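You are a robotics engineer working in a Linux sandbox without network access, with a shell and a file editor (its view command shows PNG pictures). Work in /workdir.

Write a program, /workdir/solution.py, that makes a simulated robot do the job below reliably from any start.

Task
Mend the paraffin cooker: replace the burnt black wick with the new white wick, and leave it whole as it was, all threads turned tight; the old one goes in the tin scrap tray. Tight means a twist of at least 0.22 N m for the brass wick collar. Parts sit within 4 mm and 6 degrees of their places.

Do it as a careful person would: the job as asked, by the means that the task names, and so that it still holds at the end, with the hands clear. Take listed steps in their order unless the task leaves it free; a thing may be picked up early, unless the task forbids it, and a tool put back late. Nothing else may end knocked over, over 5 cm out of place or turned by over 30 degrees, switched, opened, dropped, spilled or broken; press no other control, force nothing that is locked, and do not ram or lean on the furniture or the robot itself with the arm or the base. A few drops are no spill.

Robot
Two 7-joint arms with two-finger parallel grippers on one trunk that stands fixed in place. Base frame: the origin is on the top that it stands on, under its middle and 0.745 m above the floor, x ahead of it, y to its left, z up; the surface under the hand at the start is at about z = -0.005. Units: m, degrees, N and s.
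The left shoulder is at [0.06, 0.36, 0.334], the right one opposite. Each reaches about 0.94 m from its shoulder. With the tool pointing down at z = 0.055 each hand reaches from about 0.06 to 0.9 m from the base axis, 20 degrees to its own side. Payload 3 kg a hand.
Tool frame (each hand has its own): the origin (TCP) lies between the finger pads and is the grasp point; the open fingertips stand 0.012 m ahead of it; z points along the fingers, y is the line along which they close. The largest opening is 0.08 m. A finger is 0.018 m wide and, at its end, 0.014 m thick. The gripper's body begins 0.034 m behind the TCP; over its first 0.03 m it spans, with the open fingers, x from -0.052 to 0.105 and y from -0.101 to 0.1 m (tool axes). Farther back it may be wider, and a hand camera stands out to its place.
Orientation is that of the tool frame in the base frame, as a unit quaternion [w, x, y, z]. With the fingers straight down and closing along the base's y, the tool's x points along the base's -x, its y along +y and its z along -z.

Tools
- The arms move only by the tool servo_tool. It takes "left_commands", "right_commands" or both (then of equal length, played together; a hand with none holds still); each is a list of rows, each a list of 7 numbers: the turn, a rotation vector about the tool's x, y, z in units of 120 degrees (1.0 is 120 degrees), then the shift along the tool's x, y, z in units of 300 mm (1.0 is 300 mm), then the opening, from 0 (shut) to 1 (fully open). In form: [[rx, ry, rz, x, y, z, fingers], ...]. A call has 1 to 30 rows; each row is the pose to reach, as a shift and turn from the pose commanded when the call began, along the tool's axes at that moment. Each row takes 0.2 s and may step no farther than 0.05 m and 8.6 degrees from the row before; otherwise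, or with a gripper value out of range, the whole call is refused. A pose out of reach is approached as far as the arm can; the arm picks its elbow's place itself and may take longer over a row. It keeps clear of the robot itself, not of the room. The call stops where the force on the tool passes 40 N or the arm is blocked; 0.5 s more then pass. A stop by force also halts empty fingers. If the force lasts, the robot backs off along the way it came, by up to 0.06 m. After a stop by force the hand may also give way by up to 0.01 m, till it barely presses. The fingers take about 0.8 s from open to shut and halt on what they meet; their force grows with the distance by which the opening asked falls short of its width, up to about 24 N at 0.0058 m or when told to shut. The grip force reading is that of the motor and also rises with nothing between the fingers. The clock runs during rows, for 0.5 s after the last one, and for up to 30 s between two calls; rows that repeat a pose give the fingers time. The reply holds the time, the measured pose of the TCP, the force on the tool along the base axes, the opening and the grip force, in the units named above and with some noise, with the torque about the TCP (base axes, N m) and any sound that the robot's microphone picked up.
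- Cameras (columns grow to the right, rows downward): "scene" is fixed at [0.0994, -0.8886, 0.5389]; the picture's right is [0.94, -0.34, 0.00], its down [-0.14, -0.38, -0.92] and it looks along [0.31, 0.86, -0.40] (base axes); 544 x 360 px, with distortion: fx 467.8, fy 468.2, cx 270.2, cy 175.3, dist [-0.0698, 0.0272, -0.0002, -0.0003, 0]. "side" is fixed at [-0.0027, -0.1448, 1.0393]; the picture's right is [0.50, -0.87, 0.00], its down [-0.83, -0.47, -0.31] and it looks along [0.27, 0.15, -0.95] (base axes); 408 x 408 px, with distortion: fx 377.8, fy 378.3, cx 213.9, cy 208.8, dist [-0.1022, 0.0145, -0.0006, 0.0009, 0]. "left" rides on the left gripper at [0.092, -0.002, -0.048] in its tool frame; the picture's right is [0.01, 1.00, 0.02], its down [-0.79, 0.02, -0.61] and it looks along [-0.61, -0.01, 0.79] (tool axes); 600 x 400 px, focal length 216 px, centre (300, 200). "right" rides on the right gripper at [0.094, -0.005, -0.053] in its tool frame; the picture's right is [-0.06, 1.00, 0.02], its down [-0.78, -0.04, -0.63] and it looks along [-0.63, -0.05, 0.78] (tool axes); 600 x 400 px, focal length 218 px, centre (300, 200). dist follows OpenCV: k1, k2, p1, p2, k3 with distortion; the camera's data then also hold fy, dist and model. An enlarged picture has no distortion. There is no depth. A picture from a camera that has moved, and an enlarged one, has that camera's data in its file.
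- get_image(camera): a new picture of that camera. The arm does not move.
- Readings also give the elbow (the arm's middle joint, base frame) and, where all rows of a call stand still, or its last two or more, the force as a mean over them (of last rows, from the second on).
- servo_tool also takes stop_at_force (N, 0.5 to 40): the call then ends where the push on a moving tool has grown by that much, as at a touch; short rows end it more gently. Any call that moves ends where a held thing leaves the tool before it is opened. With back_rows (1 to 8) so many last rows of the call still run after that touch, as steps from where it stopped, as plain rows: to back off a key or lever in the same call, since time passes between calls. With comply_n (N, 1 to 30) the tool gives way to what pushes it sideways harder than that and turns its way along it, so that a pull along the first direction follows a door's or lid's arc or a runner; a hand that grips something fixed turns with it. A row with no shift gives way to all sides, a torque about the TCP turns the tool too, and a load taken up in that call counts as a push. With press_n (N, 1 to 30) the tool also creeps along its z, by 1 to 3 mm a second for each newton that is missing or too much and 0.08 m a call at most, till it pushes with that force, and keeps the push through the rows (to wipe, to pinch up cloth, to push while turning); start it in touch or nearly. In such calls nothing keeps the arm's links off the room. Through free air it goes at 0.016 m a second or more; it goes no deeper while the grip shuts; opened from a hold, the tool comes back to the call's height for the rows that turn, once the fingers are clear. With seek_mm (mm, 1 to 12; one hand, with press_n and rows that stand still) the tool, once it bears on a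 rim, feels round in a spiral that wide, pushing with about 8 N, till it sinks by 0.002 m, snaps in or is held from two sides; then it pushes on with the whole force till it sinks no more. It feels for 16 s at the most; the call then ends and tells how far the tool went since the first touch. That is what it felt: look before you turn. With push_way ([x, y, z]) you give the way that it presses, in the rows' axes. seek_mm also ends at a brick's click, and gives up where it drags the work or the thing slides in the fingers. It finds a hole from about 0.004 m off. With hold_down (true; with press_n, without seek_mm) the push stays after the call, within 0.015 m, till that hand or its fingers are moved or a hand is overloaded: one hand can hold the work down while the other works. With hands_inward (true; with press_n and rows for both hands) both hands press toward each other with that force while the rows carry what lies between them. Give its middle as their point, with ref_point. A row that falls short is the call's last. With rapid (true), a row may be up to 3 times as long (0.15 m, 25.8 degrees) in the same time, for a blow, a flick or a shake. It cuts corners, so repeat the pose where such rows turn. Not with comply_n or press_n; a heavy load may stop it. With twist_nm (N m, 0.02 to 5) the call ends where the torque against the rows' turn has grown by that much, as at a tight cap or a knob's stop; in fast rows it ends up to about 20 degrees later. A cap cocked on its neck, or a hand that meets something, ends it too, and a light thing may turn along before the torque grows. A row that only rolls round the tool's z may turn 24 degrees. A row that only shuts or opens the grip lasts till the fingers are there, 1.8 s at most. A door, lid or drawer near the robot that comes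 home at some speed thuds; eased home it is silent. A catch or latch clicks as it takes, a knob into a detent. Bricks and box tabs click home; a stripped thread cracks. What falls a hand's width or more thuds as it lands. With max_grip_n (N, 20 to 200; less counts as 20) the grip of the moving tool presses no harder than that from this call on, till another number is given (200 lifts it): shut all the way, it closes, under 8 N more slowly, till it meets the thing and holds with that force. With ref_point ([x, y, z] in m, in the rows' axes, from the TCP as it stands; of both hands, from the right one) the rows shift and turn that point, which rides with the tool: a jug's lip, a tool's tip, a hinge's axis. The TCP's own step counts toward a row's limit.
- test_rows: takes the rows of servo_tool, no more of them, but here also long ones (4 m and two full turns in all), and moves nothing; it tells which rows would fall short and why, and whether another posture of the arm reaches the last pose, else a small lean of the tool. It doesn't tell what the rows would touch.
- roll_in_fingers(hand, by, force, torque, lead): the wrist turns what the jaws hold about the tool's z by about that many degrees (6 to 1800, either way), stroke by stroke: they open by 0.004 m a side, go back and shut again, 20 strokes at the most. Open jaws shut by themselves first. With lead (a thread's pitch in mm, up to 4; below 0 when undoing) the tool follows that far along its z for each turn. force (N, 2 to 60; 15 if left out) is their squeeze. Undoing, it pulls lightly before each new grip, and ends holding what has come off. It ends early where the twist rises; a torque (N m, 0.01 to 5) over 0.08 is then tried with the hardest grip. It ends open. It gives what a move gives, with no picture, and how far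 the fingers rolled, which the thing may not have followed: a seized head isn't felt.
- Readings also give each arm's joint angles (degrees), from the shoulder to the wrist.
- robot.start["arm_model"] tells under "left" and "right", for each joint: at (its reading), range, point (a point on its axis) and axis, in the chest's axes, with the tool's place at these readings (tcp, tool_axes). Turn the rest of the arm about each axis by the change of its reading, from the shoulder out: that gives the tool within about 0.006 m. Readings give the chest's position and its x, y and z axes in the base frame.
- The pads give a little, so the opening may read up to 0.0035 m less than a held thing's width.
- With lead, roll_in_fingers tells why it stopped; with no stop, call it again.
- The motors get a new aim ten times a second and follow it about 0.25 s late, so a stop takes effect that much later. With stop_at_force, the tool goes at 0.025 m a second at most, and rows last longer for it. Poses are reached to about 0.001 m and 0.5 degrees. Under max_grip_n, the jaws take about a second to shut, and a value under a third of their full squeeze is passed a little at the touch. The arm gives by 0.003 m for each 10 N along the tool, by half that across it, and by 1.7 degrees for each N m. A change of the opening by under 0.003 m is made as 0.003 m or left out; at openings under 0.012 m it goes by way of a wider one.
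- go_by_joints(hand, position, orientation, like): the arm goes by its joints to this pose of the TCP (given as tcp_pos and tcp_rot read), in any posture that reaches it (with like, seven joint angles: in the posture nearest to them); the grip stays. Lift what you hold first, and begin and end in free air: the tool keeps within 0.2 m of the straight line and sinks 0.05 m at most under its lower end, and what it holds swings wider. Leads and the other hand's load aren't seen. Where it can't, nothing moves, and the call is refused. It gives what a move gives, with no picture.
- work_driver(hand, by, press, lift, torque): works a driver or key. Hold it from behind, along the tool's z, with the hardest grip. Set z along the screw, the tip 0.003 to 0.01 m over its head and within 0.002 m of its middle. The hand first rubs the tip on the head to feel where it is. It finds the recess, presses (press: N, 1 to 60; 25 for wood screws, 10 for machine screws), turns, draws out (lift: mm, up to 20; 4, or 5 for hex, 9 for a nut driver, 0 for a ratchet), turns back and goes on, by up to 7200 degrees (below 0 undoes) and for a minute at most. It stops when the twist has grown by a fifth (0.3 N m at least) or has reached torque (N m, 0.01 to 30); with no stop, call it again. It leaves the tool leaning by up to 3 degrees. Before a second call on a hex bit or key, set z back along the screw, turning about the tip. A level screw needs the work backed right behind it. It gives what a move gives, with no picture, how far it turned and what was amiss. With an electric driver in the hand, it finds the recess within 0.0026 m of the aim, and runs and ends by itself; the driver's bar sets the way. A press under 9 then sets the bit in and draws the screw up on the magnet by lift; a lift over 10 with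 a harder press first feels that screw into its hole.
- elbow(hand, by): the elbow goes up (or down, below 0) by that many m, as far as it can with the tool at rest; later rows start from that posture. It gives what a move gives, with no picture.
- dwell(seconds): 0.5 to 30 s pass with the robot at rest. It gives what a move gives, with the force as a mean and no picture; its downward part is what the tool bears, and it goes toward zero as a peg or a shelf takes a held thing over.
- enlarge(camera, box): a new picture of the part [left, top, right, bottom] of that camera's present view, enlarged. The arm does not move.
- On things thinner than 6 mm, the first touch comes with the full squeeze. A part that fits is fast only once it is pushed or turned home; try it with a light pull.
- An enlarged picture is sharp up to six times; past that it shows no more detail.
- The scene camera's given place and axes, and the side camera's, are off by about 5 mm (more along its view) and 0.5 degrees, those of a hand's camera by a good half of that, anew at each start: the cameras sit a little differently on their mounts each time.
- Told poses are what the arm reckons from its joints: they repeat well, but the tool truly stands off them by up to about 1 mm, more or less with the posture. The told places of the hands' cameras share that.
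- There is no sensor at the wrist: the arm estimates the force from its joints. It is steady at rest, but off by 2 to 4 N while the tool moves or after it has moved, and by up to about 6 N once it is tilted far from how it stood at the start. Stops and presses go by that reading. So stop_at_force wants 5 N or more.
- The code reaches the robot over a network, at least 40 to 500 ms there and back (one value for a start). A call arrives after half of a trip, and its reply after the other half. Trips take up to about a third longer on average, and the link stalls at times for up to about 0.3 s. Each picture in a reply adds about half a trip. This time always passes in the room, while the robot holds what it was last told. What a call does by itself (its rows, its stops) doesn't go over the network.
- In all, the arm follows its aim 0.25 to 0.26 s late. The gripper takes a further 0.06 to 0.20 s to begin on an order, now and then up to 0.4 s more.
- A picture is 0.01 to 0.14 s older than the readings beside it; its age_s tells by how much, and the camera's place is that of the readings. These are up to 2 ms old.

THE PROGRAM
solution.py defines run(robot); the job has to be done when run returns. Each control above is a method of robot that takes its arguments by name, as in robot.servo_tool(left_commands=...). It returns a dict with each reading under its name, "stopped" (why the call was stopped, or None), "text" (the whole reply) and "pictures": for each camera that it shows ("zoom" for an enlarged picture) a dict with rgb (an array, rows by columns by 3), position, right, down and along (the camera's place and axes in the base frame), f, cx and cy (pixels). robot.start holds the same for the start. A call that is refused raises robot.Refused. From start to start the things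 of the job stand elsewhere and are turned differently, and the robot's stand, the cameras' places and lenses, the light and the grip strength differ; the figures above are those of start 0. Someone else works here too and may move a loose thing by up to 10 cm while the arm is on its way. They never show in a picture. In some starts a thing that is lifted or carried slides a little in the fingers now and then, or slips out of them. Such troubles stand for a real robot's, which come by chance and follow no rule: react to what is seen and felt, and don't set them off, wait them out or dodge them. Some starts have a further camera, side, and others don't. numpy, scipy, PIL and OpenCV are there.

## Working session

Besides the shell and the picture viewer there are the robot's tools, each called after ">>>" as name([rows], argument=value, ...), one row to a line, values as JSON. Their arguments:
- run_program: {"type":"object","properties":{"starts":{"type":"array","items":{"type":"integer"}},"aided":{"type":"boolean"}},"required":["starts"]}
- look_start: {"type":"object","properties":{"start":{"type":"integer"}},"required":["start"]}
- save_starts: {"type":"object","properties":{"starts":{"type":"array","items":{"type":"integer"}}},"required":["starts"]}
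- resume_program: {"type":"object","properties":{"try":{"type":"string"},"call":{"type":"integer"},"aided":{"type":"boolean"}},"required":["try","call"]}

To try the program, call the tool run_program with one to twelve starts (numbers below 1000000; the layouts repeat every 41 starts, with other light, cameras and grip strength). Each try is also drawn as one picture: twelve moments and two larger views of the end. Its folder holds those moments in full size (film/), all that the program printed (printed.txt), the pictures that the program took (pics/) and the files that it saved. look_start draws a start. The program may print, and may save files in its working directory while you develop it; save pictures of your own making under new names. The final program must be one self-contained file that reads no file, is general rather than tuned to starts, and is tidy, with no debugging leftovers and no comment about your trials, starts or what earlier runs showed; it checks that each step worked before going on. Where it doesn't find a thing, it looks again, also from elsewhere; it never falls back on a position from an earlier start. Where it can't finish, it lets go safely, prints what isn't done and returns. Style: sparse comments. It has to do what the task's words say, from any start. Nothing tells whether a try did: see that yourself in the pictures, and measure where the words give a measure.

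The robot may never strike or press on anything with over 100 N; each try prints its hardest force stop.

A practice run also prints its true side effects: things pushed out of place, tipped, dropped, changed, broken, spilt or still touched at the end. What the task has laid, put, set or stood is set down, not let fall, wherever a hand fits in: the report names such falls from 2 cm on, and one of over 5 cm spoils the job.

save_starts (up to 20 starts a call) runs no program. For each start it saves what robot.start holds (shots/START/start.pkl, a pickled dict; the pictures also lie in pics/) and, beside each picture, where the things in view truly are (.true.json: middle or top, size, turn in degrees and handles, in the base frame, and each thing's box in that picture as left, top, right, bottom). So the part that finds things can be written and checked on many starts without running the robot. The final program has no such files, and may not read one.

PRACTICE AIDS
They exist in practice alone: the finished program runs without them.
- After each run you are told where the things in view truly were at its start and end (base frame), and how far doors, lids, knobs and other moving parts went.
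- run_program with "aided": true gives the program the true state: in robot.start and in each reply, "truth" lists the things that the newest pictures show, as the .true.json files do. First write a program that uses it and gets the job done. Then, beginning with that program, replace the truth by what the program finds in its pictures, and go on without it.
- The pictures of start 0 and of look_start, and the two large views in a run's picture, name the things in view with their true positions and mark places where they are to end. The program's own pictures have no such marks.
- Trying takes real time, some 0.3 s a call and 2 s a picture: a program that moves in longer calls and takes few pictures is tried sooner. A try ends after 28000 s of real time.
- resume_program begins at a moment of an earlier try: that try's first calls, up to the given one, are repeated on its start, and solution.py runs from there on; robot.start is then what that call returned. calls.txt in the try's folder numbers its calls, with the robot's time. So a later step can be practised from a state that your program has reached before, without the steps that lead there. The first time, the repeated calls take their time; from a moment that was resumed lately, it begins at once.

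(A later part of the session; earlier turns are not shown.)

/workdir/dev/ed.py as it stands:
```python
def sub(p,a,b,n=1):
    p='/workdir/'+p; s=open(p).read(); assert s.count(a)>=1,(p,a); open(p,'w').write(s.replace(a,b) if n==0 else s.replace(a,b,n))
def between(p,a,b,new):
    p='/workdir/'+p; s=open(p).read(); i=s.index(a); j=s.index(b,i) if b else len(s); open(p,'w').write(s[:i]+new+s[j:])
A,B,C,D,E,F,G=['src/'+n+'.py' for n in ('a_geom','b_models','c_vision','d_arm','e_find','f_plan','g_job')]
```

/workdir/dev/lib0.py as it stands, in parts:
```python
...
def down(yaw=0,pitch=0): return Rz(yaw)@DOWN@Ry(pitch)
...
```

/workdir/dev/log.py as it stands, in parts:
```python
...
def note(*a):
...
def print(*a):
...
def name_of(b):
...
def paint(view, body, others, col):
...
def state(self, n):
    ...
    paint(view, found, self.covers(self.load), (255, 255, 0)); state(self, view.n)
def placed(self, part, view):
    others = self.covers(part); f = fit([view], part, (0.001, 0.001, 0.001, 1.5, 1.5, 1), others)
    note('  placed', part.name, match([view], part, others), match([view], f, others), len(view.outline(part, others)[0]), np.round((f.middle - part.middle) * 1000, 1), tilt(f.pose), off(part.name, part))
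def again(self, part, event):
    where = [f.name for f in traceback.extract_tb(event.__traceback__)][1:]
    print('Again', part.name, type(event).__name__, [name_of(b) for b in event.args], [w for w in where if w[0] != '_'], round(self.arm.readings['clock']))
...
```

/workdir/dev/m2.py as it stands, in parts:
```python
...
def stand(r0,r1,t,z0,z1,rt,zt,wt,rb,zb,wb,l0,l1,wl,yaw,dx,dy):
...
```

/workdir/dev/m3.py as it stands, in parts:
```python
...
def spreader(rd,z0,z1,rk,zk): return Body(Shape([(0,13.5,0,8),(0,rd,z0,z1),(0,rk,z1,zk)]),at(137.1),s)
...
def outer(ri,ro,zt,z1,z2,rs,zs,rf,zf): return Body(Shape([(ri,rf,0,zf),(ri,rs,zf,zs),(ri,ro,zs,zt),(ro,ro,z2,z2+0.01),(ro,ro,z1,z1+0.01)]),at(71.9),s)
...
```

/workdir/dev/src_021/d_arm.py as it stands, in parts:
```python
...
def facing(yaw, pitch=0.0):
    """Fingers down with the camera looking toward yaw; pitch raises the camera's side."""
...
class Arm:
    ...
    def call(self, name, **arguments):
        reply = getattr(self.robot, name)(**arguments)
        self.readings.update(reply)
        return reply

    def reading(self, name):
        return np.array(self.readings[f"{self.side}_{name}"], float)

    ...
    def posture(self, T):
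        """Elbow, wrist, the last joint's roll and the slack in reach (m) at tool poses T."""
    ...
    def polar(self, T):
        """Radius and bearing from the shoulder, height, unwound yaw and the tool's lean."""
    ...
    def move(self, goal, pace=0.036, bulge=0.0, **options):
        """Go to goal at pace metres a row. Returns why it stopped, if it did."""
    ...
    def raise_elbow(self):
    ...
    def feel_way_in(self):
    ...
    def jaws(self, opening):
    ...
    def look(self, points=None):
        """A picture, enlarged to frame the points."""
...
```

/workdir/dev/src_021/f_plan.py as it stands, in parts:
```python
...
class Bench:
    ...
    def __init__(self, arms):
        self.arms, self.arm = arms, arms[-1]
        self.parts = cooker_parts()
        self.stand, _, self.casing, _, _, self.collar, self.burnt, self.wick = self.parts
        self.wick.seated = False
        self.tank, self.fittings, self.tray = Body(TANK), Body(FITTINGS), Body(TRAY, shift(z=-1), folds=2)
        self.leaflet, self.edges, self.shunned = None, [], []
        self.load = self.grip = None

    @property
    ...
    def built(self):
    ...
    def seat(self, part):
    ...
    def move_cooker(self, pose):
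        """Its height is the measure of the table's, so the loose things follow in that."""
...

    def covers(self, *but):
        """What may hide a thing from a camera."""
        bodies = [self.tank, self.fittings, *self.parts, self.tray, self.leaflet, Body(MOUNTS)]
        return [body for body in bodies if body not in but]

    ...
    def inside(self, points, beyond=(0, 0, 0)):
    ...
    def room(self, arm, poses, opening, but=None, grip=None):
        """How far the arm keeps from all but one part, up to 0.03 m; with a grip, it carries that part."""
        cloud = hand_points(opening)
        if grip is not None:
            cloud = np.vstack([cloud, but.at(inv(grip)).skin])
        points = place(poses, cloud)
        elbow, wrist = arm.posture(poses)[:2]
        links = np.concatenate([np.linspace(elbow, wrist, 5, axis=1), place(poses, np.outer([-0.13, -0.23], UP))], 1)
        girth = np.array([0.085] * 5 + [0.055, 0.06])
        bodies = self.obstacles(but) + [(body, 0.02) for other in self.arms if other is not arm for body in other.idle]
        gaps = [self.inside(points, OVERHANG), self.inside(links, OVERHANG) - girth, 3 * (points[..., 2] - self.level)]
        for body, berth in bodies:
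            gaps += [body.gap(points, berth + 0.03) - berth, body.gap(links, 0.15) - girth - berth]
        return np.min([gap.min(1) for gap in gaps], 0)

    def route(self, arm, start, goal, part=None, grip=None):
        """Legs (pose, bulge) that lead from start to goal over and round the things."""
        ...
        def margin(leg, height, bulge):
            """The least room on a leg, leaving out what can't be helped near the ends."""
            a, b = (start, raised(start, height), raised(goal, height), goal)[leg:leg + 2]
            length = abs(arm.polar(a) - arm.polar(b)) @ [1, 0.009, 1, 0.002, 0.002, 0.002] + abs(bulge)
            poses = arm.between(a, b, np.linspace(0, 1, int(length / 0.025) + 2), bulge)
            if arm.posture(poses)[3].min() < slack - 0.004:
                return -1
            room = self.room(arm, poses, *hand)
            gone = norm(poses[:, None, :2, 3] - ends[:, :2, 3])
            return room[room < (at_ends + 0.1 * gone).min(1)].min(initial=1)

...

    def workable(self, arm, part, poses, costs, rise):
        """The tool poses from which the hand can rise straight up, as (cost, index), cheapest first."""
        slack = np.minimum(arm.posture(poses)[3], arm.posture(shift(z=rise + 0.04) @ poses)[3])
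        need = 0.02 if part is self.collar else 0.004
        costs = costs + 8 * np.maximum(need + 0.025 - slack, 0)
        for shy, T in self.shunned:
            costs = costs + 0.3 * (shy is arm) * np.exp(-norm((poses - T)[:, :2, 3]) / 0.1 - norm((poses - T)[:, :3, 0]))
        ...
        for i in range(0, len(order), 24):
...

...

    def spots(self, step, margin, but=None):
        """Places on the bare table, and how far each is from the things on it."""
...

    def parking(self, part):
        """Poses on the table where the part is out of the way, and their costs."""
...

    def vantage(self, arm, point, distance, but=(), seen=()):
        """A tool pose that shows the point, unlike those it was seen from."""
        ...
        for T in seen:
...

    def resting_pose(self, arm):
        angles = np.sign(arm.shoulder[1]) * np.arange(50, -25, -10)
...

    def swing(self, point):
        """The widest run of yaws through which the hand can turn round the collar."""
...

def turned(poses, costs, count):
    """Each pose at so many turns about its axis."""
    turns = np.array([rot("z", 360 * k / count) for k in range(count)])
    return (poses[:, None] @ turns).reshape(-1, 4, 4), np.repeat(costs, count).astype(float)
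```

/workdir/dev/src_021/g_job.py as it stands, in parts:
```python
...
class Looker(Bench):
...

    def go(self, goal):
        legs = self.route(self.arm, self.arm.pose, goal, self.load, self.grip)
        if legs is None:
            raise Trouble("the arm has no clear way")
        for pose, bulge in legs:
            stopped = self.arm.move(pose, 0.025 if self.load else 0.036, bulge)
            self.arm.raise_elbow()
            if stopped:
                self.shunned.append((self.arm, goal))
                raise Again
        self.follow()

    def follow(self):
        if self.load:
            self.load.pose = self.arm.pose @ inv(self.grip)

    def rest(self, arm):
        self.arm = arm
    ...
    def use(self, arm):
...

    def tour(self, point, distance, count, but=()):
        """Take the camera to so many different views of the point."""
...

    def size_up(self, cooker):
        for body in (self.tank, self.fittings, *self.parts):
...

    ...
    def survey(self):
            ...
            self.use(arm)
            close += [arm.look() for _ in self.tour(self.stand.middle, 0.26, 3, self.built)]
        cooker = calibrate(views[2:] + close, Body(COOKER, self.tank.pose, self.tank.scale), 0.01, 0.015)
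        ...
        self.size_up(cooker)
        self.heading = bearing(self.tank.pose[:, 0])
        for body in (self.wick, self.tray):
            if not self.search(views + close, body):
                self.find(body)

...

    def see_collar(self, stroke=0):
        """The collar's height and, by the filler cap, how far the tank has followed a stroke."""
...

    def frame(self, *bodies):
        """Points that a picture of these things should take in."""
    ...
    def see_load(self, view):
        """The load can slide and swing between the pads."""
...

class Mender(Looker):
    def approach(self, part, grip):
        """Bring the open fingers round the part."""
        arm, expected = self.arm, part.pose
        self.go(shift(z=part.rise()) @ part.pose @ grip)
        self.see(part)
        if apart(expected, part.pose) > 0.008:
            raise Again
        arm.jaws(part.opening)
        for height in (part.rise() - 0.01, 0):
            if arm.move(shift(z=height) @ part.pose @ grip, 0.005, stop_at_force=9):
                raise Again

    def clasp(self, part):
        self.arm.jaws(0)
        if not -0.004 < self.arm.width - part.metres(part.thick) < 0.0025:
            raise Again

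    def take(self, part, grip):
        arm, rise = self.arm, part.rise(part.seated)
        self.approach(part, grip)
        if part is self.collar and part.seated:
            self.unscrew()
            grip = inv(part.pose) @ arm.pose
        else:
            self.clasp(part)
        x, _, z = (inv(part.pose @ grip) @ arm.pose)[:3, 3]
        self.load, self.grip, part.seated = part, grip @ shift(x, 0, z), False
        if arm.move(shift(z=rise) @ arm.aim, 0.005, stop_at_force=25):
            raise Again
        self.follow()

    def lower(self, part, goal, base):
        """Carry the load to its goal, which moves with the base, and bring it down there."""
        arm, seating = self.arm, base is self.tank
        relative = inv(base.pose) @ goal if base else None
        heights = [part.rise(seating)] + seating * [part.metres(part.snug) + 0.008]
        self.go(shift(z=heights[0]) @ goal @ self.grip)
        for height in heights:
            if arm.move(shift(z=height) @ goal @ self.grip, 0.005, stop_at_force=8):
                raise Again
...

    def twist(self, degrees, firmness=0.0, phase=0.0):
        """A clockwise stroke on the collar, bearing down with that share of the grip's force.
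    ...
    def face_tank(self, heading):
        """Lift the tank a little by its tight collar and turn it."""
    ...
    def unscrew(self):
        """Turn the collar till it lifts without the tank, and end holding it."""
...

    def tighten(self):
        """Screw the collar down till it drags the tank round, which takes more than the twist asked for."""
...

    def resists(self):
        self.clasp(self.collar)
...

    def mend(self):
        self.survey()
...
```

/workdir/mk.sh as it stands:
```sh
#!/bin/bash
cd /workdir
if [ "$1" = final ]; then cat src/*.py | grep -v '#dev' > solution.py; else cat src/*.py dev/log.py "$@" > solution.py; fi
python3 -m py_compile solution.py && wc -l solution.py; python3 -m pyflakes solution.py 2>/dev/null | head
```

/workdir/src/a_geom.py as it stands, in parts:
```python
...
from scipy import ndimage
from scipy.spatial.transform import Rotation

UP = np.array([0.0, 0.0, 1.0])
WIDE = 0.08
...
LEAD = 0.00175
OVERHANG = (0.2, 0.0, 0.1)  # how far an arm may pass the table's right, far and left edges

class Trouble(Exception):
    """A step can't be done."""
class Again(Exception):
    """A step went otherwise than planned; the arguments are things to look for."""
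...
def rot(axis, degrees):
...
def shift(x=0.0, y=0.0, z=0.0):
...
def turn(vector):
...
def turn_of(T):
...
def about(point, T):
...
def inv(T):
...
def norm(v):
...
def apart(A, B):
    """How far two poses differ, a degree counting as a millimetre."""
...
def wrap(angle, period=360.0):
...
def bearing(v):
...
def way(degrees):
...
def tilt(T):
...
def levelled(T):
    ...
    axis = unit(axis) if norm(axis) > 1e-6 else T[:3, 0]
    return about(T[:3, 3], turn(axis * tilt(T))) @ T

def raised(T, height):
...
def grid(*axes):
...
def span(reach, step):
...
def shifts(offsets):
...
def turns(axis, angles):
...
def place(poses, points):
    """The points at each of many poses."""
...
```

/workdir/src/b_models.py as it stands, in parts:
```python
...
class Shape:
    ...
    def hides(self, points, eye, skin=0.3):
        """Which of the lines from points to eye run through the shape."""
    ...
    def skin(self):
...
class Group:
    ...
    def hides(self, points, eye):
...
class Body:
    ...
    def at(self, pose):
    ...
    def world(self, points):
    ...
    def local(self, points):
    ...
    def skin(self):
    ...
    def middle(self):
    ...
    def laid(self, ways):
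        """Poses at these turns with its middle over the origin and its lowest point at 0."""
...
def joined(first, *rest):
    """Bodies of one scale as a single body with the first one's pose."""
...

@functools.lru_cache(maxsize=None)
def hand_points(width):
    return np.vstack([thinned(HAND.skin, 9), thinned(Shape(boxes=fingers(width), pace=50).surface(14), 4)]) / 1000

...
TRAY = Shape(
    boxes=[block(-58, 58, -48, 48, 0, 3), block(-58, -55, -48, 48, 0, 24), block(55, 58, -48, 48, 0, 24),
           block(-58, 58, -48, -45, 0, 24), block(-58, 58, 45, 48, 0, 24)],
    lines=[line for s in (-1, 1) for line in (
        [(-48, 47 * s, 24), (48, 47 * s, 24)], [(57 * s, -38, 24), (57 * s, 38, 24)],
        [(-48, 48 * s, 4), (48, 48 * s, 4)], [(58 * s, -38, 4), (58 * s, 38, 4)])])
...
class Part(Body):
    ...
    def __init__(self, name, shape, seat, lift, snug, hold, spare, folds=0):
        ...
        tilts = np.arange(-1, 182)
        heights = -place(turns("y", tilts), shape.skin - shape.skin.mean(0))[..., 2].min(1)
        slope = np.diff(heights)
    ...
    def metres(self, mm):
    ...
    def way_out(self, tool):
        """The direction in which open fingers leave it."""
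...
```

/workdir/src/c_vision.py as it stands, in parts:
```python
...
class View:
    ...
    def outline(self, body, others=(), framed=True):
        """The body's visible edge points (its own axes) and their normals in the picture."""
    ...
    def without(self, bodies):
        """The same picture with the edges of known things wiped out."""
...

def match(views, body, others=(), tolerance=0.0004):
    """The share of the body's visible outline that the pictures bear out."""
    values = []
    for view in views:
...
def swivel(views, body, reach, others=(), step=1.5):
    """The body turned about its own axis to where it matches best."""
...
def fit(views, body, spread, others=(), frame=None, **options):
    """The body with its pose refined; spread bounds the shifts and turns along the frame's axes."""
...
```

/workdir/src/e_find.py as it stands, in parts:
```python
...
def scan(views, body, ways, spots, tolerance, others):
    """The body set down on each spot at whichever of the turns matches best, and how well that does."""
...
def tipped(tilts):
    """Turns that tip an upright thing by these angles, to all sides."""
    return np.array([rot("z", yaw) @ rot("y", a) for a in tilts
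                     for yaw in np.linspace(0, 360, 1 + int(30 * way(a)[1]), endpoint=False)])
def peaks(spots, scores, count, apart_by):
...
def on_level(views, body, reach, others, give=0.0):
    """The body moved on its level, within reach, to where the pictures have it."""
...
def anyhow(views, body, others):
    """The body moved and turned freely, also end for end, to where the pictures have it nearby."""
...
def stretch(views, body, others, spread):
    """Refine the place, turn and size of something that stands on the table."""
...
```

```bash
cd /workdir/dev; cat > w2.py <<'E'
from ed import *
sub(B,'heights = -place(turns("y", tilts)','heights = -place(turns("x", tilts)')
sub(E,'rot("z", yaw) @ rot("y", a) for a in tilts','rot("z", yaw) @ rot("x", a) for a in tilts')
sub(A,'''    return about(T[:3, 3], turn(axis * tilt(T))) @ T''','''    return about(T[:3, 3], turn(axis * tilt(T))) @ T''')
sub(D,'''        reply = getattr(self.robot, name)(**arguments)
''','''        try:
            reply = getattr(self.robot, name)(**arguments)
        except self.robot.Refused as refusal:
            note('REFUSED', refusal)  #dev
            raise Again from refusal
''')
sub(F,'''    def covers(self, *but):''','''    def whole(self, body):
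        """A thing with all that is fixed to it, and what may hide it."""
        members = self.built if body is self.tank else [body]
        return joined(*members) if body is self.tank else body, self.covers(*members)

    def put(self, body, found):
        if body is self.tank:
            self.move_cooker(found.pose)
        body.pose, body.scale = found.pose, found.scale

    def aboard(self, part):
        return norm(self.tank.local(part.middle)[:2]) < 45

    def covers(self, *but):''')
sub(F,'''        gaps = [self.inside(points, OVERHANG), self.inside(links, OVERHANG) - girth, 3 * (points[..., 2] - self.level)]''',
'''        gaps = [self.inside(points, OVERHANG), self.inside(links, OVERHANG) - girth,
                3 * (points[..., 2] - self.level), links[..., 2] - self.level - girth]''')
sub(F,'''
        @functools.lru_cache(maxsize=None)
        def margin(''','''        if at_ends[1] < -0.01:
            return None

        @functools.lru_cache(maxsize=None)
        def margin(''')
sub(F,'< slack - 0.004:','< slack - 0.008:')
between(F,'    def workable(','    def spots(','''    def detour(self, goal):
        """A route for the arm at work, by way of an easy pose if need be."""
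        arm, load = self.arm, (self.load, self.grip)
        legs = self.route(arm, arm.pose, goal, *load)
        for reach, share in itertools.product((0.42, 0.32, 0.52), (0.5, 0, 1)):
            if legs is None:
                _, angle, _, yaw, *_ = arm.polar(arm.pose) * (1 - share) + arm.polar(goal) * share
                via = shift(*arm.shoulder + reach * way(angle) + 0.06 * UP) @ facing(yaw)
                first, second = self.route(arm, arm.pose, via, *load), self.route(arm, via, goal, *load)
                legs = first and second and first + second
        return legs

    def workable(self, arm, part, poses, costs, rise):
        """The tool poses from which the hand can rise straight up, as (cost, index), cheapest first."""
        corners = hand_points(part.opening)[ConvexHull(hand_points(part.opening)).vertices]
        index = np.flatnonzero((poses[:, 2, :3] @ corners.T).min(1) + poses[:, 2, 3] > self.level + 0.001)
        poses = poses[index]
        slack = np.minimum(arm.posture(poses)[3], arm.posture(shift(z=rise + 0.04) @ poses)[3])
        need = 0.02 if part is self.collar else 0.004
        costs = costs[index] + 8 * np.maximum(need + 0.025 - slack, 0)
        for shy, T in self.shunned:
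            costs += 0.3 * (shy is arm) * np.exp(-norm((poses - T)[:, :2, 3]) / 0.1 - norm((poses - T)[:, :3, 0]))
        order, found = np.array([k for k in np.argsort(costs) if slack[k] > need]), []
        for i in range(0, min(len(order), 1500), 24):
            some, room = order[i:i + 24], 1
            for z in (0, rise / 2, rise, rise + 0.04):
                room = np.minimum(room, self.room(arm, shift(z=z) @ poses[some], part.opening, part))
                some, room = some[room > 0], room[room > 0]
            found = sorted(found + list(zip(costs[some] + 15 * np.maximum(0.015 - room, 0), index[some])))
            while found and found[0][0] <= costs[order[i + 24:1500]].min(initial=np.inf):
                yield found.pop(0)

    def plan(self, part, places, costs, tilts=None):
        """The best arm, grip and goal for seating the part or, with tilts, for setting it down."""
        seating, lift = tilts is None, part.rise(self.aboard(part))
        if self.load:
            choices, lifted = [(0, self.arm, self.grip)], part.pose
        else:
            grips, dislike = part.grips()
            lifted = shift(z=lift) @ part.pose
            choices = [(cost + 0.05 * (arm is not self.arm), arm, grips[k]) for arm in self.arms
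                       for cost, k in self.workable(arm, part, part.pose @ grips, dislike, lift)]
        if not seating:
            costs = np.add.outer(costs, np.abs(tilts) / 25).ravel()
        best, plan, tried, goals, rise = np.inf, None, set(), places, part.rise(seating)
        for cost, arm, grip in sorted(choices, key=lambda choice: choice[0]):
            kind = (arm, *np.round(inv(grip)[:3, 2:], 3).ravel())
            if cost + costs.min() >= best or (kind in tried and not seating):
                continue
            tried.add(kind)
            if not seating:
                ways = turns("y", tilts) @ rot("z", 90 - bearing(grip[:, 1]))
                goals = (places[:, None] @ part.laid(ways)).reshape(-1, 4, 4)
            some, totals = goals[cost + costs < best - 0.02], (cost + costs)[cost + costs < best - 0.02]
            totals += abs(arm.posture(some @ grip)[2] - arm.posture(lifted @ grip)[2]) / 1500
            for total, k in itertools.islice(self.workable(arm, part, some @ grip, totals, rise), 0, 40, 8):
                if total < best and self.route(arm, lifted @ grip, shift(z=rise) @ some[k] @ grip, part, grip):
                    best, plan = total, (arm, grip, some[k])
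                if total >= best:
                    break
        return plan

''')
between(F,'    def parking(','    def vantage(','''    def parking(self, part, onward):
        """Places on the table where the part is out of the way, and their costs.

        If it is to go onward from there, a new place that both arms reach is best.
        """
        spots, gaps = self.spots(0.04 if part.awkward else 0.025, part.radius + 0.02, part)
        tall = 0.13 if part.shape.skin[:, 2].max() > 40 else 0.07
        waiting = [self.tray] + [other for other in self.parts if not (other.seated or other.away or other is part)]
        shared = np.all([norm((spots - arm.shoulder)[:, :2]) < 0.76 - 0.06 * onward for arm in self.arms], 0)
        costs = norm(spots - part.pose[:3, 3])
        costs += 1.0 * (~shared | (costs < 0.05)) if onward else 0.2 * shared * (part is not self.collar)
        costs += 5 * np.maximum(part.radius + 0.06 + 0.04 * part.awkward - gaps, 0)
        costs += 8 * np.maximum(part.radius + 0.09 - np.minimum(self.inside(spots), spots[:, 0]), 0)
        for body, distance in [(self.tank, 0.15)] + [(body, tall) for body in waiting]:
            costs += 20 * np.maximum(part.radius + distance - norm((spots - body.middle)[:, :2]), 0)
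        return turned(shifts(spots), costs, 24)

    def goals(self, part, base, onward):
        """Places, costs and tilts for plan()."""
        if base is self.tank:
            poses, costs = turned(self.seat(part)[None], [0.5 * (part is not self.wick)], part.folds or 24)
            return poses, costs * (np.arange(len(costs)) > 0)
        if base is self.tray:
            spots = grid(span(0.016, 0.016), span(0.008, 0.008), [0.0035])
            tilts = np.r_[part.rests, -part.rests[1]] if part.awkward else [0]
            return *turned(self.tray.pose @ shifts(spots), 10 * norm(spots), 24), tilts
        tilts = [a for a in span(100, 10) if not a or part.awkward and abs(a) < self.tilt_before(part) - 30
                 and not part.steady < abs(a) < 90]
        return *self.parking(part, onward), tilts

    def tilt_before(self, part):
        return 180 if self.load else tilt(part.pose)

    def choose(self, part, base):
        """A move that takes the part to its base; else one that rights it, hands it on or frees it."""
        moves = [(part, base, False)] * bool(base) + [(part, base, True)] * (base is self.tray)
        moves += [(part, None, False), (part, None, True)]
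        moves += [(other, None, False) for other in sorted(self.parts[:6], key=lambda p: norm(p.middle - part.middle))
                  if other.away and other is not part and norm(other.middle - part.middle) < other.radius + 0.13]
        for mover, target, awkward in moves:
            if self.load and (mover, awkward) != (self.load, self.load.awkward):
                continue
            mover.awkward, part.away = awkward, False
            plan = self.plan(mover, *self.goals(mover, target, mover is part and base is not None))
            if plan:
                return mover, target, *plan
        raise Trouble(f"no hand can move the {part.name}")

''')
between(F,'    def vantage(','    def resting_pose(','''    def vantage(self, point, distance, but, seen):
        """A tool pose that shows the point, unlike those it was seen from."""
        arm = self.arm
        poses = np.array([facing(yaw, pitch) for yaw in range(0, 360, 15) for pitch in (0, 18, 36)] * 3)
        extra = np.repeat([0, 0.06, 0.12], len(poses) // 3)
        cameras = poses @ arm.mount
        poses[:, :3, 3] = point - cameras[:, :3, 3] - (distance + extra[:, None]) * cameras[:, :3, 2]
        _, _, roll, slack = arm.posture(poses)
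        costs = 3 * extra + abs(roll - arm.posture(arm.pose)[2]) / 1000
        for T in seen:
            costs += np.maximum(80 - norm(turn_of(inv(T) @ poses)), 0) / 100
        for k in np.argsort(costs):
            eye = (poses[k] @ arm.mount)[:3, 3]
            if (slack[k] > 0.025 and not any(body.hides(point[None], eye)[0] for body in self.covers(*but))
                    and self.room(arm, poses[k:k + 1], WIDE, self.load, self.grip)[0] > 0.015
                    and self.route(arm, arm.pose, poses[k], self.load, self.grip)):
                return poses[k]

''')
between(F,'def turned(',None,'''def turned(poses, costs, count):
    """Each pose at so many turns about its axis."""
    poses = poses[:, None] @ turns("z", np.arange(count) * 360 / count)
    return poses.reshape(-1, 4, 4), np.repeat(costs, count).astype(float)


''')
sub(A,'from scipy.spatial.transform','from scipy.spatial import ConvexHull\nfrom scipy.spatial.transform')

between(G,'    def go(self','    def follow(','''    def go(self, goal):
        legs = self.detour(goal)
        if legs is None: note('NO WAY', np.round(self.arm.polar(goal), 2)); state(self, 999)  #dev
        for pose, bulge in legs or ():
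            stopped = self.arm.move(pose, 0.025 if self.load else 0.036, bulge)
            self.arm.raise_elbow()
            if stopped:
                self.balk(goal)
        if legs is None:
            self.balk(goal)
        self.follow()

    def balk(self, pose):
        self.shunned.append((self.arm, pose))
        raise Again

''')
between(G,'    def tour(self','    def size_up(','''    def tour(self, point, distance, but, frame=None):
        """Pictures of the point from up to three sides."""
        seen, views = [], []
        while len(views) < 3 and len(seen) < 5:
            pose = self.vantage(point, distance, but, seen)
            if pose is None:
                break
            seen.append(pose)
            try:
                self.go(pose)
            except Lost:
                raise
            except Again:
                continue
            views.append(self.arm.look(frame))
        return views

    def pictures(self, *where):
        """A tour by the arm at work and, if that shows too little, by the other."""
        views = self.tour(*where)
        if len(views) < 3 and not self.load:
            self.use(next(arm for arm in self.arms if arm is not self.arm))
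            views += self.tour(*where)
        return views

''')
sub(G,'close += [arm.look() for _ in self.tour(self.stand.middle, 0.26, 3, self.built)]','close += self.tour(self.stand.middle, 0.26, self.built)')
between(G,'''        for body in (self.wick, self.tray):
            if not self.search''','    def see_collar(','''        for body in (self.tray, self.wick):
            self.find(body, views + close)

    def settle(self, views, body, guess):
        """The guess at a thing's place, made to fit the pictures, and how well it does."""
        others = self.whole(body)[1]
        if body in self.parts:
            found = anyhow(views, guess, others)
        else:
            found = on_level(views, guess, 0.016, others)
        if body is self.tank:
            fittings = swivel(views, self.fittings.at(found.pose), 60, others + [self.tank.at(found.pose)])
            found = on_level(views, found.at(fittings.pose), 0, others)
        if body is self.tray:
            found = stretch(views, found, others, 0.05)
        return match(views, found, others), found

    def search(self, views, body, near):
        """Where the pictures may have a thing, likeliest first. Round the point near it may lie anyhow."""
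        whole, others = self.whole(body)
        step = max(0.004, 0.1 * body.radius)
        table = self.spots(step, 0.035 if body is self.tray else 0.008, body)[0]
        yaws = bearing(body.pose[:, 0]) + np.arange(0, 360 / body.folds if body.folds > 1 else 1, 12)
        sets = [(turns("z", yaws), table)]
        if body in self.parts:
            disc = grid(span(0.15, step), span(0.15, step), [0])
            cooker = [disc[norm(disc) < (0.03 if z else 0.09)] + self.tank.world(48 * UP) + z * UP
                      for z in np.arange(0, 0.11, 1.5 * step)]
            sets += [(tipped(body.rests[1:]), table),
                     (tipped(range(0, 181, 12)), np.vstack([near + disc[norm(disc) < 0.15], *cooker]))]
        wiped, guesses = [view.without(others) for view in views[:4]], []
        for ways, spots in sets:
            poses, scores = scan(wiped, whole, ways, spots, step / 2, others)
            guesses += [self.settle(views, body, whole.at(poses[k])) for k in peaks(spots, scores, 3, 0.02)]
            guesses.sort(key=lambda guess: -guess[0])
            note('search', name_of(body), [(round(m, 2), np.round(g.middle * 1000).tolist(), round(tilt(g.pose))) for m, g in guesses[:3]], round(time.process_time()))  #dev
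            if guesses and guesses[0][0] > 0.6:
                break
        return [found for mark, found in guesses[:2] if mark > 0.25]

    def confirm(self, body, guess):
        """Go close to where a thing seems to be and record how it lies, if it is there."""
        self.put(body, guess)
        near = self.built if body is self.tank else [body, self.tray]
        views = self.pictures(guess.middle, 0.13 + 1.3 * body.radius, near, guess.skin)
        mark, found = self.settle(views, body, guess) if views else (0, guess)
        confirmed(self, body, views, found, mark)  #dev
        if mark < SURE:
            return False
        self.put(body, found)
        if body in self.parts:
            self.sort_out(body)
        return True

    def sort_out(self, part):
        """Tell from its pose whether a part is on its seat or in the tray."""
        off = inv(self.seat(part)) @ part.pose
        part.seated = (norm(off[:2, 3]) < 0.003 and abs(off[2, 3]) < (0.008 if part is self.collar else 0.0025)
                       and tilt(off) < 4 and not (part.folds and abs(wrap(bearing(off[:, 0]), 360 / part.folds)) > 5))
        part.away = part is self.burnt and np.all(abs(self.tray.local(part.middle)) < [45, 35, 34])
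        if part.seated:
            part.pose = self.seat(part)
        elif tilt(part.pose) < 4 and abs(part.pose[2, 3] - self.level) < 0.003:
            part.pose = shift(*part.middle[:2], self.level) @ rot("z", bearing(part.pose[:, 0]))

    def find(self, body, views=()):
        """Look for a thing in these pictures, then round its last place and then farther off."""
        last = np.r_[(self.tank if views else body).middle[:2], self.level]
        around = last + 0.25 * way(np.arange(30, 390, 60))
        for point in (last, last + 0.04 * UP, *around[(self.inside(around) > 0) & (around[:, 0] > 0)]):
            views = views or self.pictures(point, 0.38, self.covers())
            if any(self.confirm(body, guess) for guess in self.search(views, body, np.r_[point[:2], self.level])):
                return
            views = ()
        raise Trouble("something that the job needs is nowhere to be seen")

    def see(self, body, view=None, reach=0.012):
        """Bring a thing's place up to date from a close picture."""
        view = view or self.arm.look(self.frame(body))
        body = self.tank if body in self.built else body
        whole, others = self.whole(body)
        found = on_level([view], whole, reach, others, 0.001 * (body is self.tank))
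        mark = match([view], found, others)
        seen(self, view, body, whole, found, mark, others)  #dev
        if mark < (SURE if body in self.parts else 0.3):
            raise Again(body)
        self.put(body, found)

    def see_seated(self, part, views):
        others = self.covers(part)
        found = fit(views, part, (0.0004, 0.0004, 0.0004, 0.5, 0.5, 0.5), others, reaches=(0.001, 0.0005))
        note('  seated', part.name, match(views, found, others), len(views[0].outline(part, others)[0]), apart(found.pose, part.pose) * 1000, off(part.name, part))  #dev
        return match(views, found, others) > SURE and norm(found.middle - part.middle) < 0.0025

''')
sub(A,'OVERHANG =','SURE = 0.42  # the share of an outline that must show for a thing to count as seen\nOVERHANG =')
sub(C,'''def match(views, body, others=(), tolerance=0.0004):
    """The share of the body's visible outline that the pictures bear out."""
    values = []''','''def match(views, body, others=(), tolerance=0.0004):
    """The share of the body's visible outline that the pictures bear out."""
    values, tolerance = [], 0.002 if body.shape is TRAY else tolerance''')

between(G,'class Mender(Looker):','    def twist(','''class Mender(Looker):
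    def __init__(self, arms):
        super().__init__(arms)
        self.heading, self.part, self.clear = None, self.stand, 0.0
        self.missing, self.fumbles, self.screwed, self.tight = [], 0, 0.0, False

    def creep(self, goal, force, pace=0.005):
        if self.arm.move(goal, pace, stop_at_force=force):
            self.balk(goal)
        self.follow()

    def approach(self, part, grip):
        """Bring the open fingers round the part."""
        expected, out = part.pose, part.way_out(part.pose @ grip)
        self.go(shift(*part.rise() * out) @ part.pose @ grip)
        self.see(part)
        if apart(expected, part.pose) > 0.008:
            raise Again
        self.arm.jaws(part.opening)
        for distance in (part.rise() - 0.01, 0):
            self.creep(shift(*distance * out) @ part.pose @ grip, 9)

    def clasp(self, part):
        self.arm.jaws(0)
        if not -0.004 < self.arm.width - part.thick < (0.007 if part.awkward else 0.0025):
            raise Again(part)

    def take(self, part, grip):
        arm, rise = self.arm, part.rise(self.aboard(part))
        self.approach(part, grip)
        if part is self.collar and part.seated:
            self.unscrew()
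            grip = inv(part.pose) @ arm.pose
        else:
            self.clasp(part)
        x, _, z = (inv(part.pose @ grip) @ arm.pose)[:3, 3]
        self.load, self.grip, part.seated = part, grip @ shift(x, 0, z), False
        self.fumbles, self.clear = 0, arm.pose[2, 3] + rise
        self.creep(shift(z=rise) @ arm.aim, 25)

    def lower(self, part, goal, base):
        """Carry the load to its goal, which moves with the base, and bring it down there."""
        arm, seating = self.arm, base is self.tank
        relative = inv(base.pose) @ goal if base else None
        heights = [part.rise(seating)] + seating * [part.metres(part.snug) + 0.008]
        self.go(shift(z=heights[0]) @ goal @ self.grip)
        self.clear = arm.pose[2, 3]
        for height in heights:
            self.creep(shift(z=height) @ goal @ self.grip, 8)
            view = arm.look(self.frame(part, base))
            self.see_load(view)
            if base:
                self.see(base, view)
                goal = base.pose @ relative
            if seating and height == heights[0] and len(self.built) > 2: self.see_seated(self.built[2], [view])  #dev
            above = shift(z=height - 0.005) @ goal @ self.grip
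            if apart(arm.pose, above) > 0.015:
                raise Again
            self.creep(above, 8, 0.004)
        short = 0.003 if seating and part is not self.collar else 0.009 if seating or part.awkward else 0.005
        for feel in (False, True)[:1 + seating]:
            if feel:
                arm.feel_way_in()
            else:
                arm.move(goal @ self.grip, 0.002, stop_at_force=7)
            self.follow()
            self.see_load(arm.look(self.frame(part, base)))
            note('down', part.name, (part.pose - goal)[:3, 3] * 1000, tilt(part.pose), 'FELT' * feel)  #dev
            if (part.pose - goal)[2, 3] < short and tilt(inv(goal) @ part.pose) < (12 if part.awkward else 5):
                return goal
        self.balk(arm.pose)

    def let_go(self):
        arm, part = self.arm, self.part
        self.load = self.grip = None
        arm.jaws(arm.opening or max(part.opening, arm.width + 0.006))
        arm.move(shift(*(part.rise() + 0.01) * part.way_out(arm.pose)) @ arm.aim, 0.015)
        arm.jaws(WIDE)

    def carry(self, part, base=None):
        """Move the part onto the tank, into the tray or, with no base, out of the way."""
        if self.load and (self.load is not part or self.fumbles > 1):
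            part, base = self.load, None
        part, base, arm, grip, goal = self.choose(part, base)
        note('==', part.name, name_of(base), arm.side, round(180 - tilt(grip)), goal[:2, 3], 'AWKWARD' * part.awkward, round(tilt(part.pose)), '->', round(tilt(goal)), round(time.process_time()))  #dev
        self.use(arm)
        self.part = part
        if not self.load:
            self.take(part, grip)
            if apart(grip, self.grip) > 0.005:
                return
        goal = self.lower(part, goal, base)
        self.load = self.grip = None
        part.seated, part.away = base is self.tank, base is (self.tray if part is self.burnt else None)
        part.pose = self.seat(part) if part.seated else goal
        if part.seated and part is self.collar:
            return self.start_thread()
        self.let_go()
        if tilt(goal) > 1:
            return self.missing.append(part)
        view = arm.look(self.frame(part))
        self.see(part, view)
        if part.seated and not self.see_seated(part, [view]):
            raise Again(part)

''')
between(G,'    def tighten(self):','    def resists(','''    def start_thread(self):
        arm = self.arm
        self.tight, self.screwed = False, np.clip(arm.yaw - self.swing(arm.pose[:3, 3])[0], 0, 190)
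        arm.roll(self.screwed, 8, -LEAD * self.screwed / 360, 6)
        arm.jaws(self.collar.opening)

    def tighten(self):
        """Screw the collar down till it drags the tank round, which takes more than the twist asked for."""
        collar, spun = self.collar, 0
        if self.arm.opening == WIDE:
            _, _, arm, grip, _ = self.choose(collar, None)
            self.use(arm)
            self.part = collar
            self.approach(collar, grip)
        while spun < 4 and self.screwed < 1700:
            stroke, followed = self.twist(np.clip(850 - self.screwed, 56, 190), 0.15)
            self.screwed, spun = self.screwed + stroke, max(spun + followed - 1, 0)
        if (collar.pose - self.seat(collar))[2, 3] > 0.002:
            self.let_go()
            return self.carry(collar)
        self.face_tank(self.heading + 8)
        spun = 0
        for phase in np.arange(14) * 9 % 22.5:
            spun += self.twist(12, 0.35, phase)[1]
            if spun > 10:
                break
        if spun > 3 or any(self.resists() for _ in range(3)):
            self.tight = abs(wrap(bearing(self.tank.pose[:, 0]) - self.heading)) < 22
            self.let_go()

''')
between(G,'    def mend(self):',None,'''    def inspect(self):
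        """Look the finished cooker and the tray over."""
        views = self.pictures(self.spreader.middle, 0.24, self.built, self.frame(self.stand))
        if views:
            self.see(self.tank, views[0])
            self.missing += [part for part in self.parts[:3] if not self.see_seated(part, views)]
        self.missing += [body for body in (self.tray, self.burnt) if not self.confirm(body, body)]
        return self.burnt.away and not self.missing

    def back_off(self, event):
        """Get the hand free after a setback, and note what to look for."""
        self.follow()
        self.fumbles += 1
        self.missing += [body for body in event.args if body not in self.missing]
        if isinstance(event, Lost):
            self.missing.append(self.part)
            self.load = None
            if not self.part.seated:
                self.part.pose = shift(*self.part.middle[:2], self.level)
        if self.load:
            self.arm.move(raised(self.arm.pose, self.clear), 0.005)
            self.follow()
        elif self.arm.opening < WIDE:
            self.let_go()

    def undone(self):
        """What is left to do, in order, as (words, action)."""
        jobs = [(f"take off the {part.name}", functools.partial(self.carry, part))
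                for part in self.parts[:6] if self.burnt.seated and not part.away]
        if not self.burnt.away:
            jobs.append(("put the burnt wick in the tray", functools.partial(self.carry, self.burnt, self.tray)))
        for part in [self.wick] + self.parts[5::-1]:
            if self.burnt.seated or not part.seated:
                jobs.append((f"fit the {part.name}", functools.partial(self.carry, part, self.tank)))
            if part is self.collar and not self.tight:
                jobs.append(("tighten the collar", self.tighten))
        return jobs

    def work(self):
        """One step of the job; true once it is all done."""
        if self.heading is None:
            self.survey()
        elif self.missing:
            self.find(self.missing[0])
            del self.missing[0]
        elif self.undone():
            self.undone()[0][1]()
        else:
            return self.inspect()

    def leave(self):
        """Put down what is held and take the hands away."""
        if self.load:
            self.carry(self.load)
        elif self.arm.opening < WIDE:
            self.let_go()
        if self.edges:
            self.rest(self.arm)
        return True

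    def persist(self, step, most):
        event = None
        for _ in range(most):
            try:
                if event:
                    self.back_off(event)
                event = None
                if step():
                    return
            except Again as setback:
                again(self, self.part, setback)  #dev
                event = setback
        raise Trouble("too many steps went wrong")


def run(robot):
    readings = dict(robot.start)
    mender = Mender([Arm(robot, side, readings) for side in ("left", "right")])
    for step, most in ((mender.work, 70), (mender.leave, 4)):
        try:
            mender.persist(step, most)
        except Trouble as trouble:
            print(f"Stopped: {trouble}.")
    if mender.undone():
        print("Not done:", "; ".join(words for words, _ in mender.undone()) + ".")
''')
sub(F,'self.stand, _, self.casing, _, _,','self.stand, self.spreader, self.casing, _, _,')
sub(G,'''        self.heading = bearing(self.tank.pose[:, 0])
        for body in (self.tray, self.wick):
            self.find(body, views + close)
''','''        self.heading, self.missing = bearing(self.tank.pose[:, 0]), [self.tray, self.wick]
        while self.missing:
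            self.find(self.missing[0], views + close)
''')
sub(G,'''            self.find(self.missing[0])
            del self.missing[0]
''','''            self.find(self.missing[0])
''')
sub(G,'''np.r_[point[:2], self.level])):
                return
''','''np.r_[point[:2], self.level])):
                return self.missing.remove(body)
''')
sub(G,'''        self.heading, self.part, self.clear = None, self.stand, 0.0
        self.missing, self.fumbles, self.screwed, self.tight = [], 0, 0.0, False
''','''        self.part, self.clear, self.fumbles = self.stand, 0.0, 0
        self.screwed, self.tight = 0.0, False
''')
sub(F,'''        self.load = self.grip = None
''','''        self.load = self.grip = self.heading = None
''')
sub(F,'self.leaflet, self.edges, self.shunned = None, [], []','self.leaflet, self.edges, self.shunned, self.missing = None, [], [], []')
between('dev/log.py','def placed(','def again(','''def confirmed(self, body, views, found, mark):
    note('  confirm', name_of(body), [v.n for v in views], 'm', mark, np.round(found.middle * 1000), 'tilt', round(tilt(found.pose)), 'scale', float(found.scale), off(name_of(body), found))
    for v in views: paint(v, found, self.whole(body)[1], (0, 255, 255))
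    if views: state(self, views[-1].n)
''')
E
python3 w2.py; cd ..; ./mk.sh; cat runs/021_start*/log.txt | grep '  see v' | sed 's/  see v[0-9]* //; s/ moved.*//' | awk '{v=$NF; $NF=""; k=$0; if(!(k in m)||v<m[k])m[k]=v; a[k]=a[k]" "(v<0.6?v:"")} END{for(k in m)print k,m[k],a[k]}' | tr -s ' '
```

```text
1892 solution.py
tank m 0.44 0.57 0.57 0.56 0.57 0.58 0.58 0.54 0.59 0.59 0.56 0.57 0.59 0.58 0.51 0.54 0.44 0.52 0.54 0.52 0.55 0.5 0.53 0.54 0.48 0.53 0.54 0.56 
casing m 0.8 
outer sleeve m 0.68 
pot stand m 0.7 
tray m 0.82 
flame spreader m 0.12 0.58 0.12 
collar m 0.62 
inner sleeve m 0.18 0.18
new wick m 0.0 0.0 0.01 
burnt wick m 0.65 
```

>>> run_program(starts=[0,6,7,9,10,15], aided=true)

```text
start 0: the program ran to its end; ended at 1231 s after 613 calls; force stops 0; side effects: none; picture: runs/022_start0/film.png
truly, at the start (base frame, m): green paraffin cooker tank middle [0.291, -0.125, 0.038], turned -78.0 degrees; new white wick middle [0.286, 0.036, 0.009], turned -73.0 degrees; flanged outer sleeve middle [0.291, -0.125, 0.099], turned -78.0 degrees; orange burner casing middle [0.291, -0.125, 0.1], turned -78.0 degrees; flame spreader middle [0.291, -0.125, 0.141], turned -78.0 degrees; black pot stand middle [0.291, -0.125, 0.108], turned -78.0 degrees; brass wick collar middle [0.291, -0.125, 0.055], turned -78.0 degrees; tin scrap tray top [0.171, 0.137, -0.002], turned -115.0 degrees; paraffin cooker leaflet middle [0.546, -0.186, 0.13], turned -100.0 degrees
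truly, at the end (base frame, m): green paraffin cooker tank middle [0.287, -0.123, 0.038], turned -88.0 degrees; new white wick middle [0.287, -0.123, 0.065], turned -87.0 degrees; flanged outer sleeve middle [0.287, -0.123, 0.099], turned -88.0 degrees; orange burner casing middle [0.287, -0.122, 0.1], turned -88.0 degrees; flame spreader middle [0.286, -0.122, 0.141], turned -88.0 degrees; black pot stand middle [0.287, -0.122, 0.108], turned -88.0 degrees; brass wick collar middle [0.287, -0.123, 0.055], turned -13.0 degrees; burnt black wick middle [0.171, 0.139, 0.013], turned -70.0 degrees; tin scrap tray top [0.171, 0.137, -0.002], turned -115.0 degrees

start 6: the program ran to its end; ended at 1260 s after 595 calls; force stops 0; side effects: none; picture: runs/022_start6/film.png
truly, at the start (base frame, m): green paraffin cooker tank middle [0.216, -0.08, 0.037], turned -85.0 degrees; new white wick middle [0.35, 0.149, 0.008], turned 45.0 degrees; flanged outer sleeve middle [0.216, -0.08, 0.098], turned -85.0 degrees; orange burner casing middle [0.216, -0.08, 0.099], turned -85.0 degrees; flame spreader middle [0.216, -0.08, 0.139], turned -85.0 degrees; black pot stand middle [0.216, -0.08, 0.106], turned -85.0 degrees; brass wick collar middle [0.216, -0.08, 0.053], turned -85.0 degrees; tin scrap tray top [0.31, 0.3, -0.003], turned -107.0 degrees; paraffin cooker leaflet middle [0.596, -0.066, 0.125], turned -85.0 degrees
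truly, at the end (base frame, m): green paraffin cooker tank middle [0.211, -0.084, 0.037], turned -90.0 degrees; new white wick middle [0.211, -0.084, 0.064], turned 45.0 degrees; flanged outer sleeve middle [0.21, -0.084, 0.098], turned -91.0 degrees; orange burner casing middle [0.21, -0.084, 0.099], turned -90.0 degrees; flame spreader middle [0.21, -0.084, 0.139], turned -90.0 degrees; black pot stand middle [0.21, -0.083, 0.106], turned -91.0 degrees; brass wick collar middle [0.211, -0.084, 0.053], turned 24.0 degrees; burnt black wick middle [0.312, 0.301, 0.012], turned -152.0 degrees; tin scrap tray top [0.31, 0.3, -0.003], turned -107.0 degrees

start 7: the program ran to its end; ended at 1326 s after 614 calls; force stops 0; side effects: none; picture: runs/022_start7/film.png
truly, at the start (base frame, m): green paraffin cooker tank middle [0.218, -0.173, 0.035], turned -100.0 degrees; new white wick middle [0.151, 0.04, 0.006], turned -38.0 degrees; flanged outer sleeve middle [0.218, -0.173, 0.097], turned -100.0 degrees; orange burner casing middle [0.218, -0.173, 0.097], turned -100.0 degrees; flame spreader middle [0.218, -0.173, 0.138], turned -100.0 degrees; black pot stand middle [0.218, -0.173, 0.105], turned -100.0 degrees; brass wick collar middle [0.218, -0.173, 0.052], turned -100.0 degrees; tin scrap tray top [0.263, 0.145, -0.005], turned 88.0 degrees; paraffin cooker leaflet middle [0.49, -0.19, 0.116], turned -96.0 degrees
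truly, at the end (base frame, m): green paraffin cooker tank middle [0.218, -0.165, 0.035], turned -112.0 degrees; new white wick middle [0.218, -0.165, 0.062], turned -91.0 degrees; flanged outer sleeve middle [0.218, -0.165, 0.097], turned -111.0 degrees; orange burner casing middle [0.218, -0.165, 0.097], turned -111.0 degrees; flame spreader middle [0.217, -0.166, 0.138], turned -111.0 degrees; black pot stand middle [0.217, -0.165, 0.105], turned -112.0 degrees; brass wick collar middle [0.218, -0.165, 0.052], turned -50.0 degrees; burnt black wick middle [0.265, 0.144, 0.01], turned -122.0 degrees; tin scrap tray top [0.263, 0.145, -0.005], turned 88.0 degrees
Again new wick Lost [] ['work', 'carry', 'take', 'creep', 'move', 'play', 'send'] 620
Again new wick Again ['new wick'] ['work', 'carry', 'take', 'approach', 'see'] 659

start 9: the program ran to its end; ended at 1400 s after 713 calls; force stops 0; side effects: none; picture: runs/022_start9/film.png
truly, at the start (base frame, m): green paraffin cooker tank middle [0.244, -0.105, 0.04], turned -106.0 degrees; new white wick middle [0.342, 0.132, 0.008], turned -139.0 degrees; flanged outer sleeve middle [0.244, -0.105, 0.109], turned -106.0 degrees; orange burner casing middle [0.244, -0.105, 0.11], turned -106.0 degrees; flame spreader middle [0.244, -0.105, 0.156], turned -106.0 degrees; black pot stand middle [0.244, -0.105, 0.119], turned -106.0 degrees; brass wick collar middle [0.244, -0.105, 0.059], turned -106.0 degrees; tin scrap tray top [0.27, 0.311, -0.005], turned -83.0 degrees; paraffin cooker leaflet middle [0.592, -0.028, 0.12], turned -89.0 degrees
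truly, at the end (base frame, m): green paraffin cooker tank middle [0.244, -0.103, 0.04], turned -102.0 degrees; new white wick middle [0.245, -0.103, 0.071], turned -130.0 degrees; narrow inner sleeve middle [0.244, -0.103, 0.115], turned -94.0 degrees; flanged outer sleeve middle [0.245, -0.104, 0.109], turned -102.0 degrees; orange burner casing middle [0.244, -0.104, 0.11], turned -102.0 degrees; flame spreader middle [0.244, -0.102, 0.156], turned -101.0 degrees; black pot stand middle [0.244, -0.104, 0.119], turned -102.0 degrees; brass wick collar middle [0.244, -0.103, 0.059], turned -105.0 degrees; burnt black wick middle [0.271, 0.313, 0.012], turned -83.0 degrees; tin scrap tray top [0.27, 0.311, -0.005], turned -83.0 degrees

start 10: the program ran to its end; ended at 731 s after 311 calls; force stops 0; side effects: pressed on yard wall with the arm or base; picture: runs/022_start10/film.png
truly, at the start (base frame, m): green paraffin cooker tank middle [0.291, -0.173, 0.043], turned -107.0 degrees; new white wick middle [0.186, 0.03, 0.014], turned -54.0 degrees; flanged outer sleeve middle [0.291, -0.173, 0.105], turned -107.0 degrees; orange burner casing middle [0.291, -0.173, 0.106], turned -107.0 degrees; flame spreader middle [0.291, -0.173, 0.147], turned -107.0 degrees; black pot stand middle [0.291, -0.173, 0.113], turned -107.0 degrees; brass wick collar middle [0.291, -0.173, 0.06], turned -107.0 degrees; tin scrap tray top [0.367, 0.089, 0.002], turned -72.0 degrees; paraffin cooker leaflet middle [0.608, -0.095, 0.133], turned -97.0 degrees; tin scrap tray middle [0.367, 0.089, 0.01], turned -72.0 degrees
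truly, at the end (base frame, m): green paraffin cooker tank middle [0.292, -0.173, 0.043], turned -107.0 degrees; new white wick middle [0.292, -0.173, 0.07], turned -52.0 degrees; narrow inner sleeve middle [0.418, -0.05, 0.031], turned -121.0 degrees; flanged outer sleeve middle [0.52, -0.574, 0.034], turned -165.0 degrees; orange burner casing middle [0.22, -0.599, 0.032], turned 150.0 degrees; flame spreader middle [0.569, -0.45, 0.011], turned -135.0 degrees; black pot stand middle [0.369, -0.425, 0.064], turned -150.0 degrees; brass wick collar middle [0.179, -0.096, 0.009], turned 46.0 degrees; burnt black wick middle [0.369, 0.089, 0.018], turned -28.0 degrees; tin scrap tray top [0.367, 0.089, 0.002], turned -72.0 degrees
Again collar Lost [] ['work', 'carry', 'take', 'clasp', 'jaws', 'send'] 674
Stopped: no hand can move the collar.
Again collar Again [] ['leave', 'rest', 'go', 'balk'] 722
Again collar Again [] ['leave', 'rest', 'go', 'balk'] 725
Again collar Again [] ['leave', 'rest', 'go', 'balk'] 728
Again collar Again [] ['leave', 'rest', 'go', 'balk'] 730
Stopped: too many steps went wrong.
Not done: fit the collar; tighten the collar; fit the inner sleeve; fit the outer sleeve; fit the casing; fit the flame spreader; fit the pot stand.

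start 15: the program ran to its end; ended at 1065 s after 562 calls; force stops 1, the hardest at 40 N; side effects: none; picture: runs/022_start15/film.png
truly, at the start (base frame, m): green paraffin cooker tank middle [0.396, -0.217, 0.04], turned -131.0 degrees; new white wick middle [0.332, -0.001, 0.011], turned -94.0 degrees; flanged outer sleeve middle [0.396, -0.217, 0.101], turned -131.0 degrees; orange burner casing middle [0.396, -0.217, 0.102], turned -131.0 degrees; flame spreader middle [0.396, -0.217, 0.142], turned -131.0 degrees; black pot stand middle [0.396, -0.217, 0.109], turned -131.0 degrees; brass wick collar middle [0.396, -0.217, 0.056], turned -131.0 degrees; tin scrap tray top [0.329, 0.154, 0.0], turned -68.0 degrees; paraffin cooker leaflet middle [0.654, -0.105, 0.123], turned -91.0 degrees; tin scrap tray middle [0.329, 0.154, 0.008], turned -68.0 degrees
truly, at the end (base frame, m): green paraffin cooker tank middle [0.396, -0.221, 0.04], turned -133.0 degrees; new white wick middle [0.396, -0.221, 0.067], turned -109.0 degrees; narrow inner sleeve middle [0.396, -0.22, 0.106], turned -129.0 degrees; flanged outer sleeve middle [0.397, -0.22, 0.101], turned -139.0 degrees; orange burner casing middle [0.396, -0.22, 0.102], turned -133.0 degrees; flame spreader middle [0.396, -0.221, 0.142], turned -133.0 degrees; black pot stand middle [0.397, -0.221, 0.109], turned -134.0 degrees; brass wick collar middle [0.396, -0.221, 0.056], turned 22.0 degrees; burnt black wick middle [0.328, 0.154, 0.015], turned -53.0 degrees; tin scrap tray top [0.329, 0.154, 0.0], turned -68.0 degrees
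Again outer sleeve Lost [] ['work', 'carry', 'take', 'creep', 'move', 'play', 'send'] 825
```

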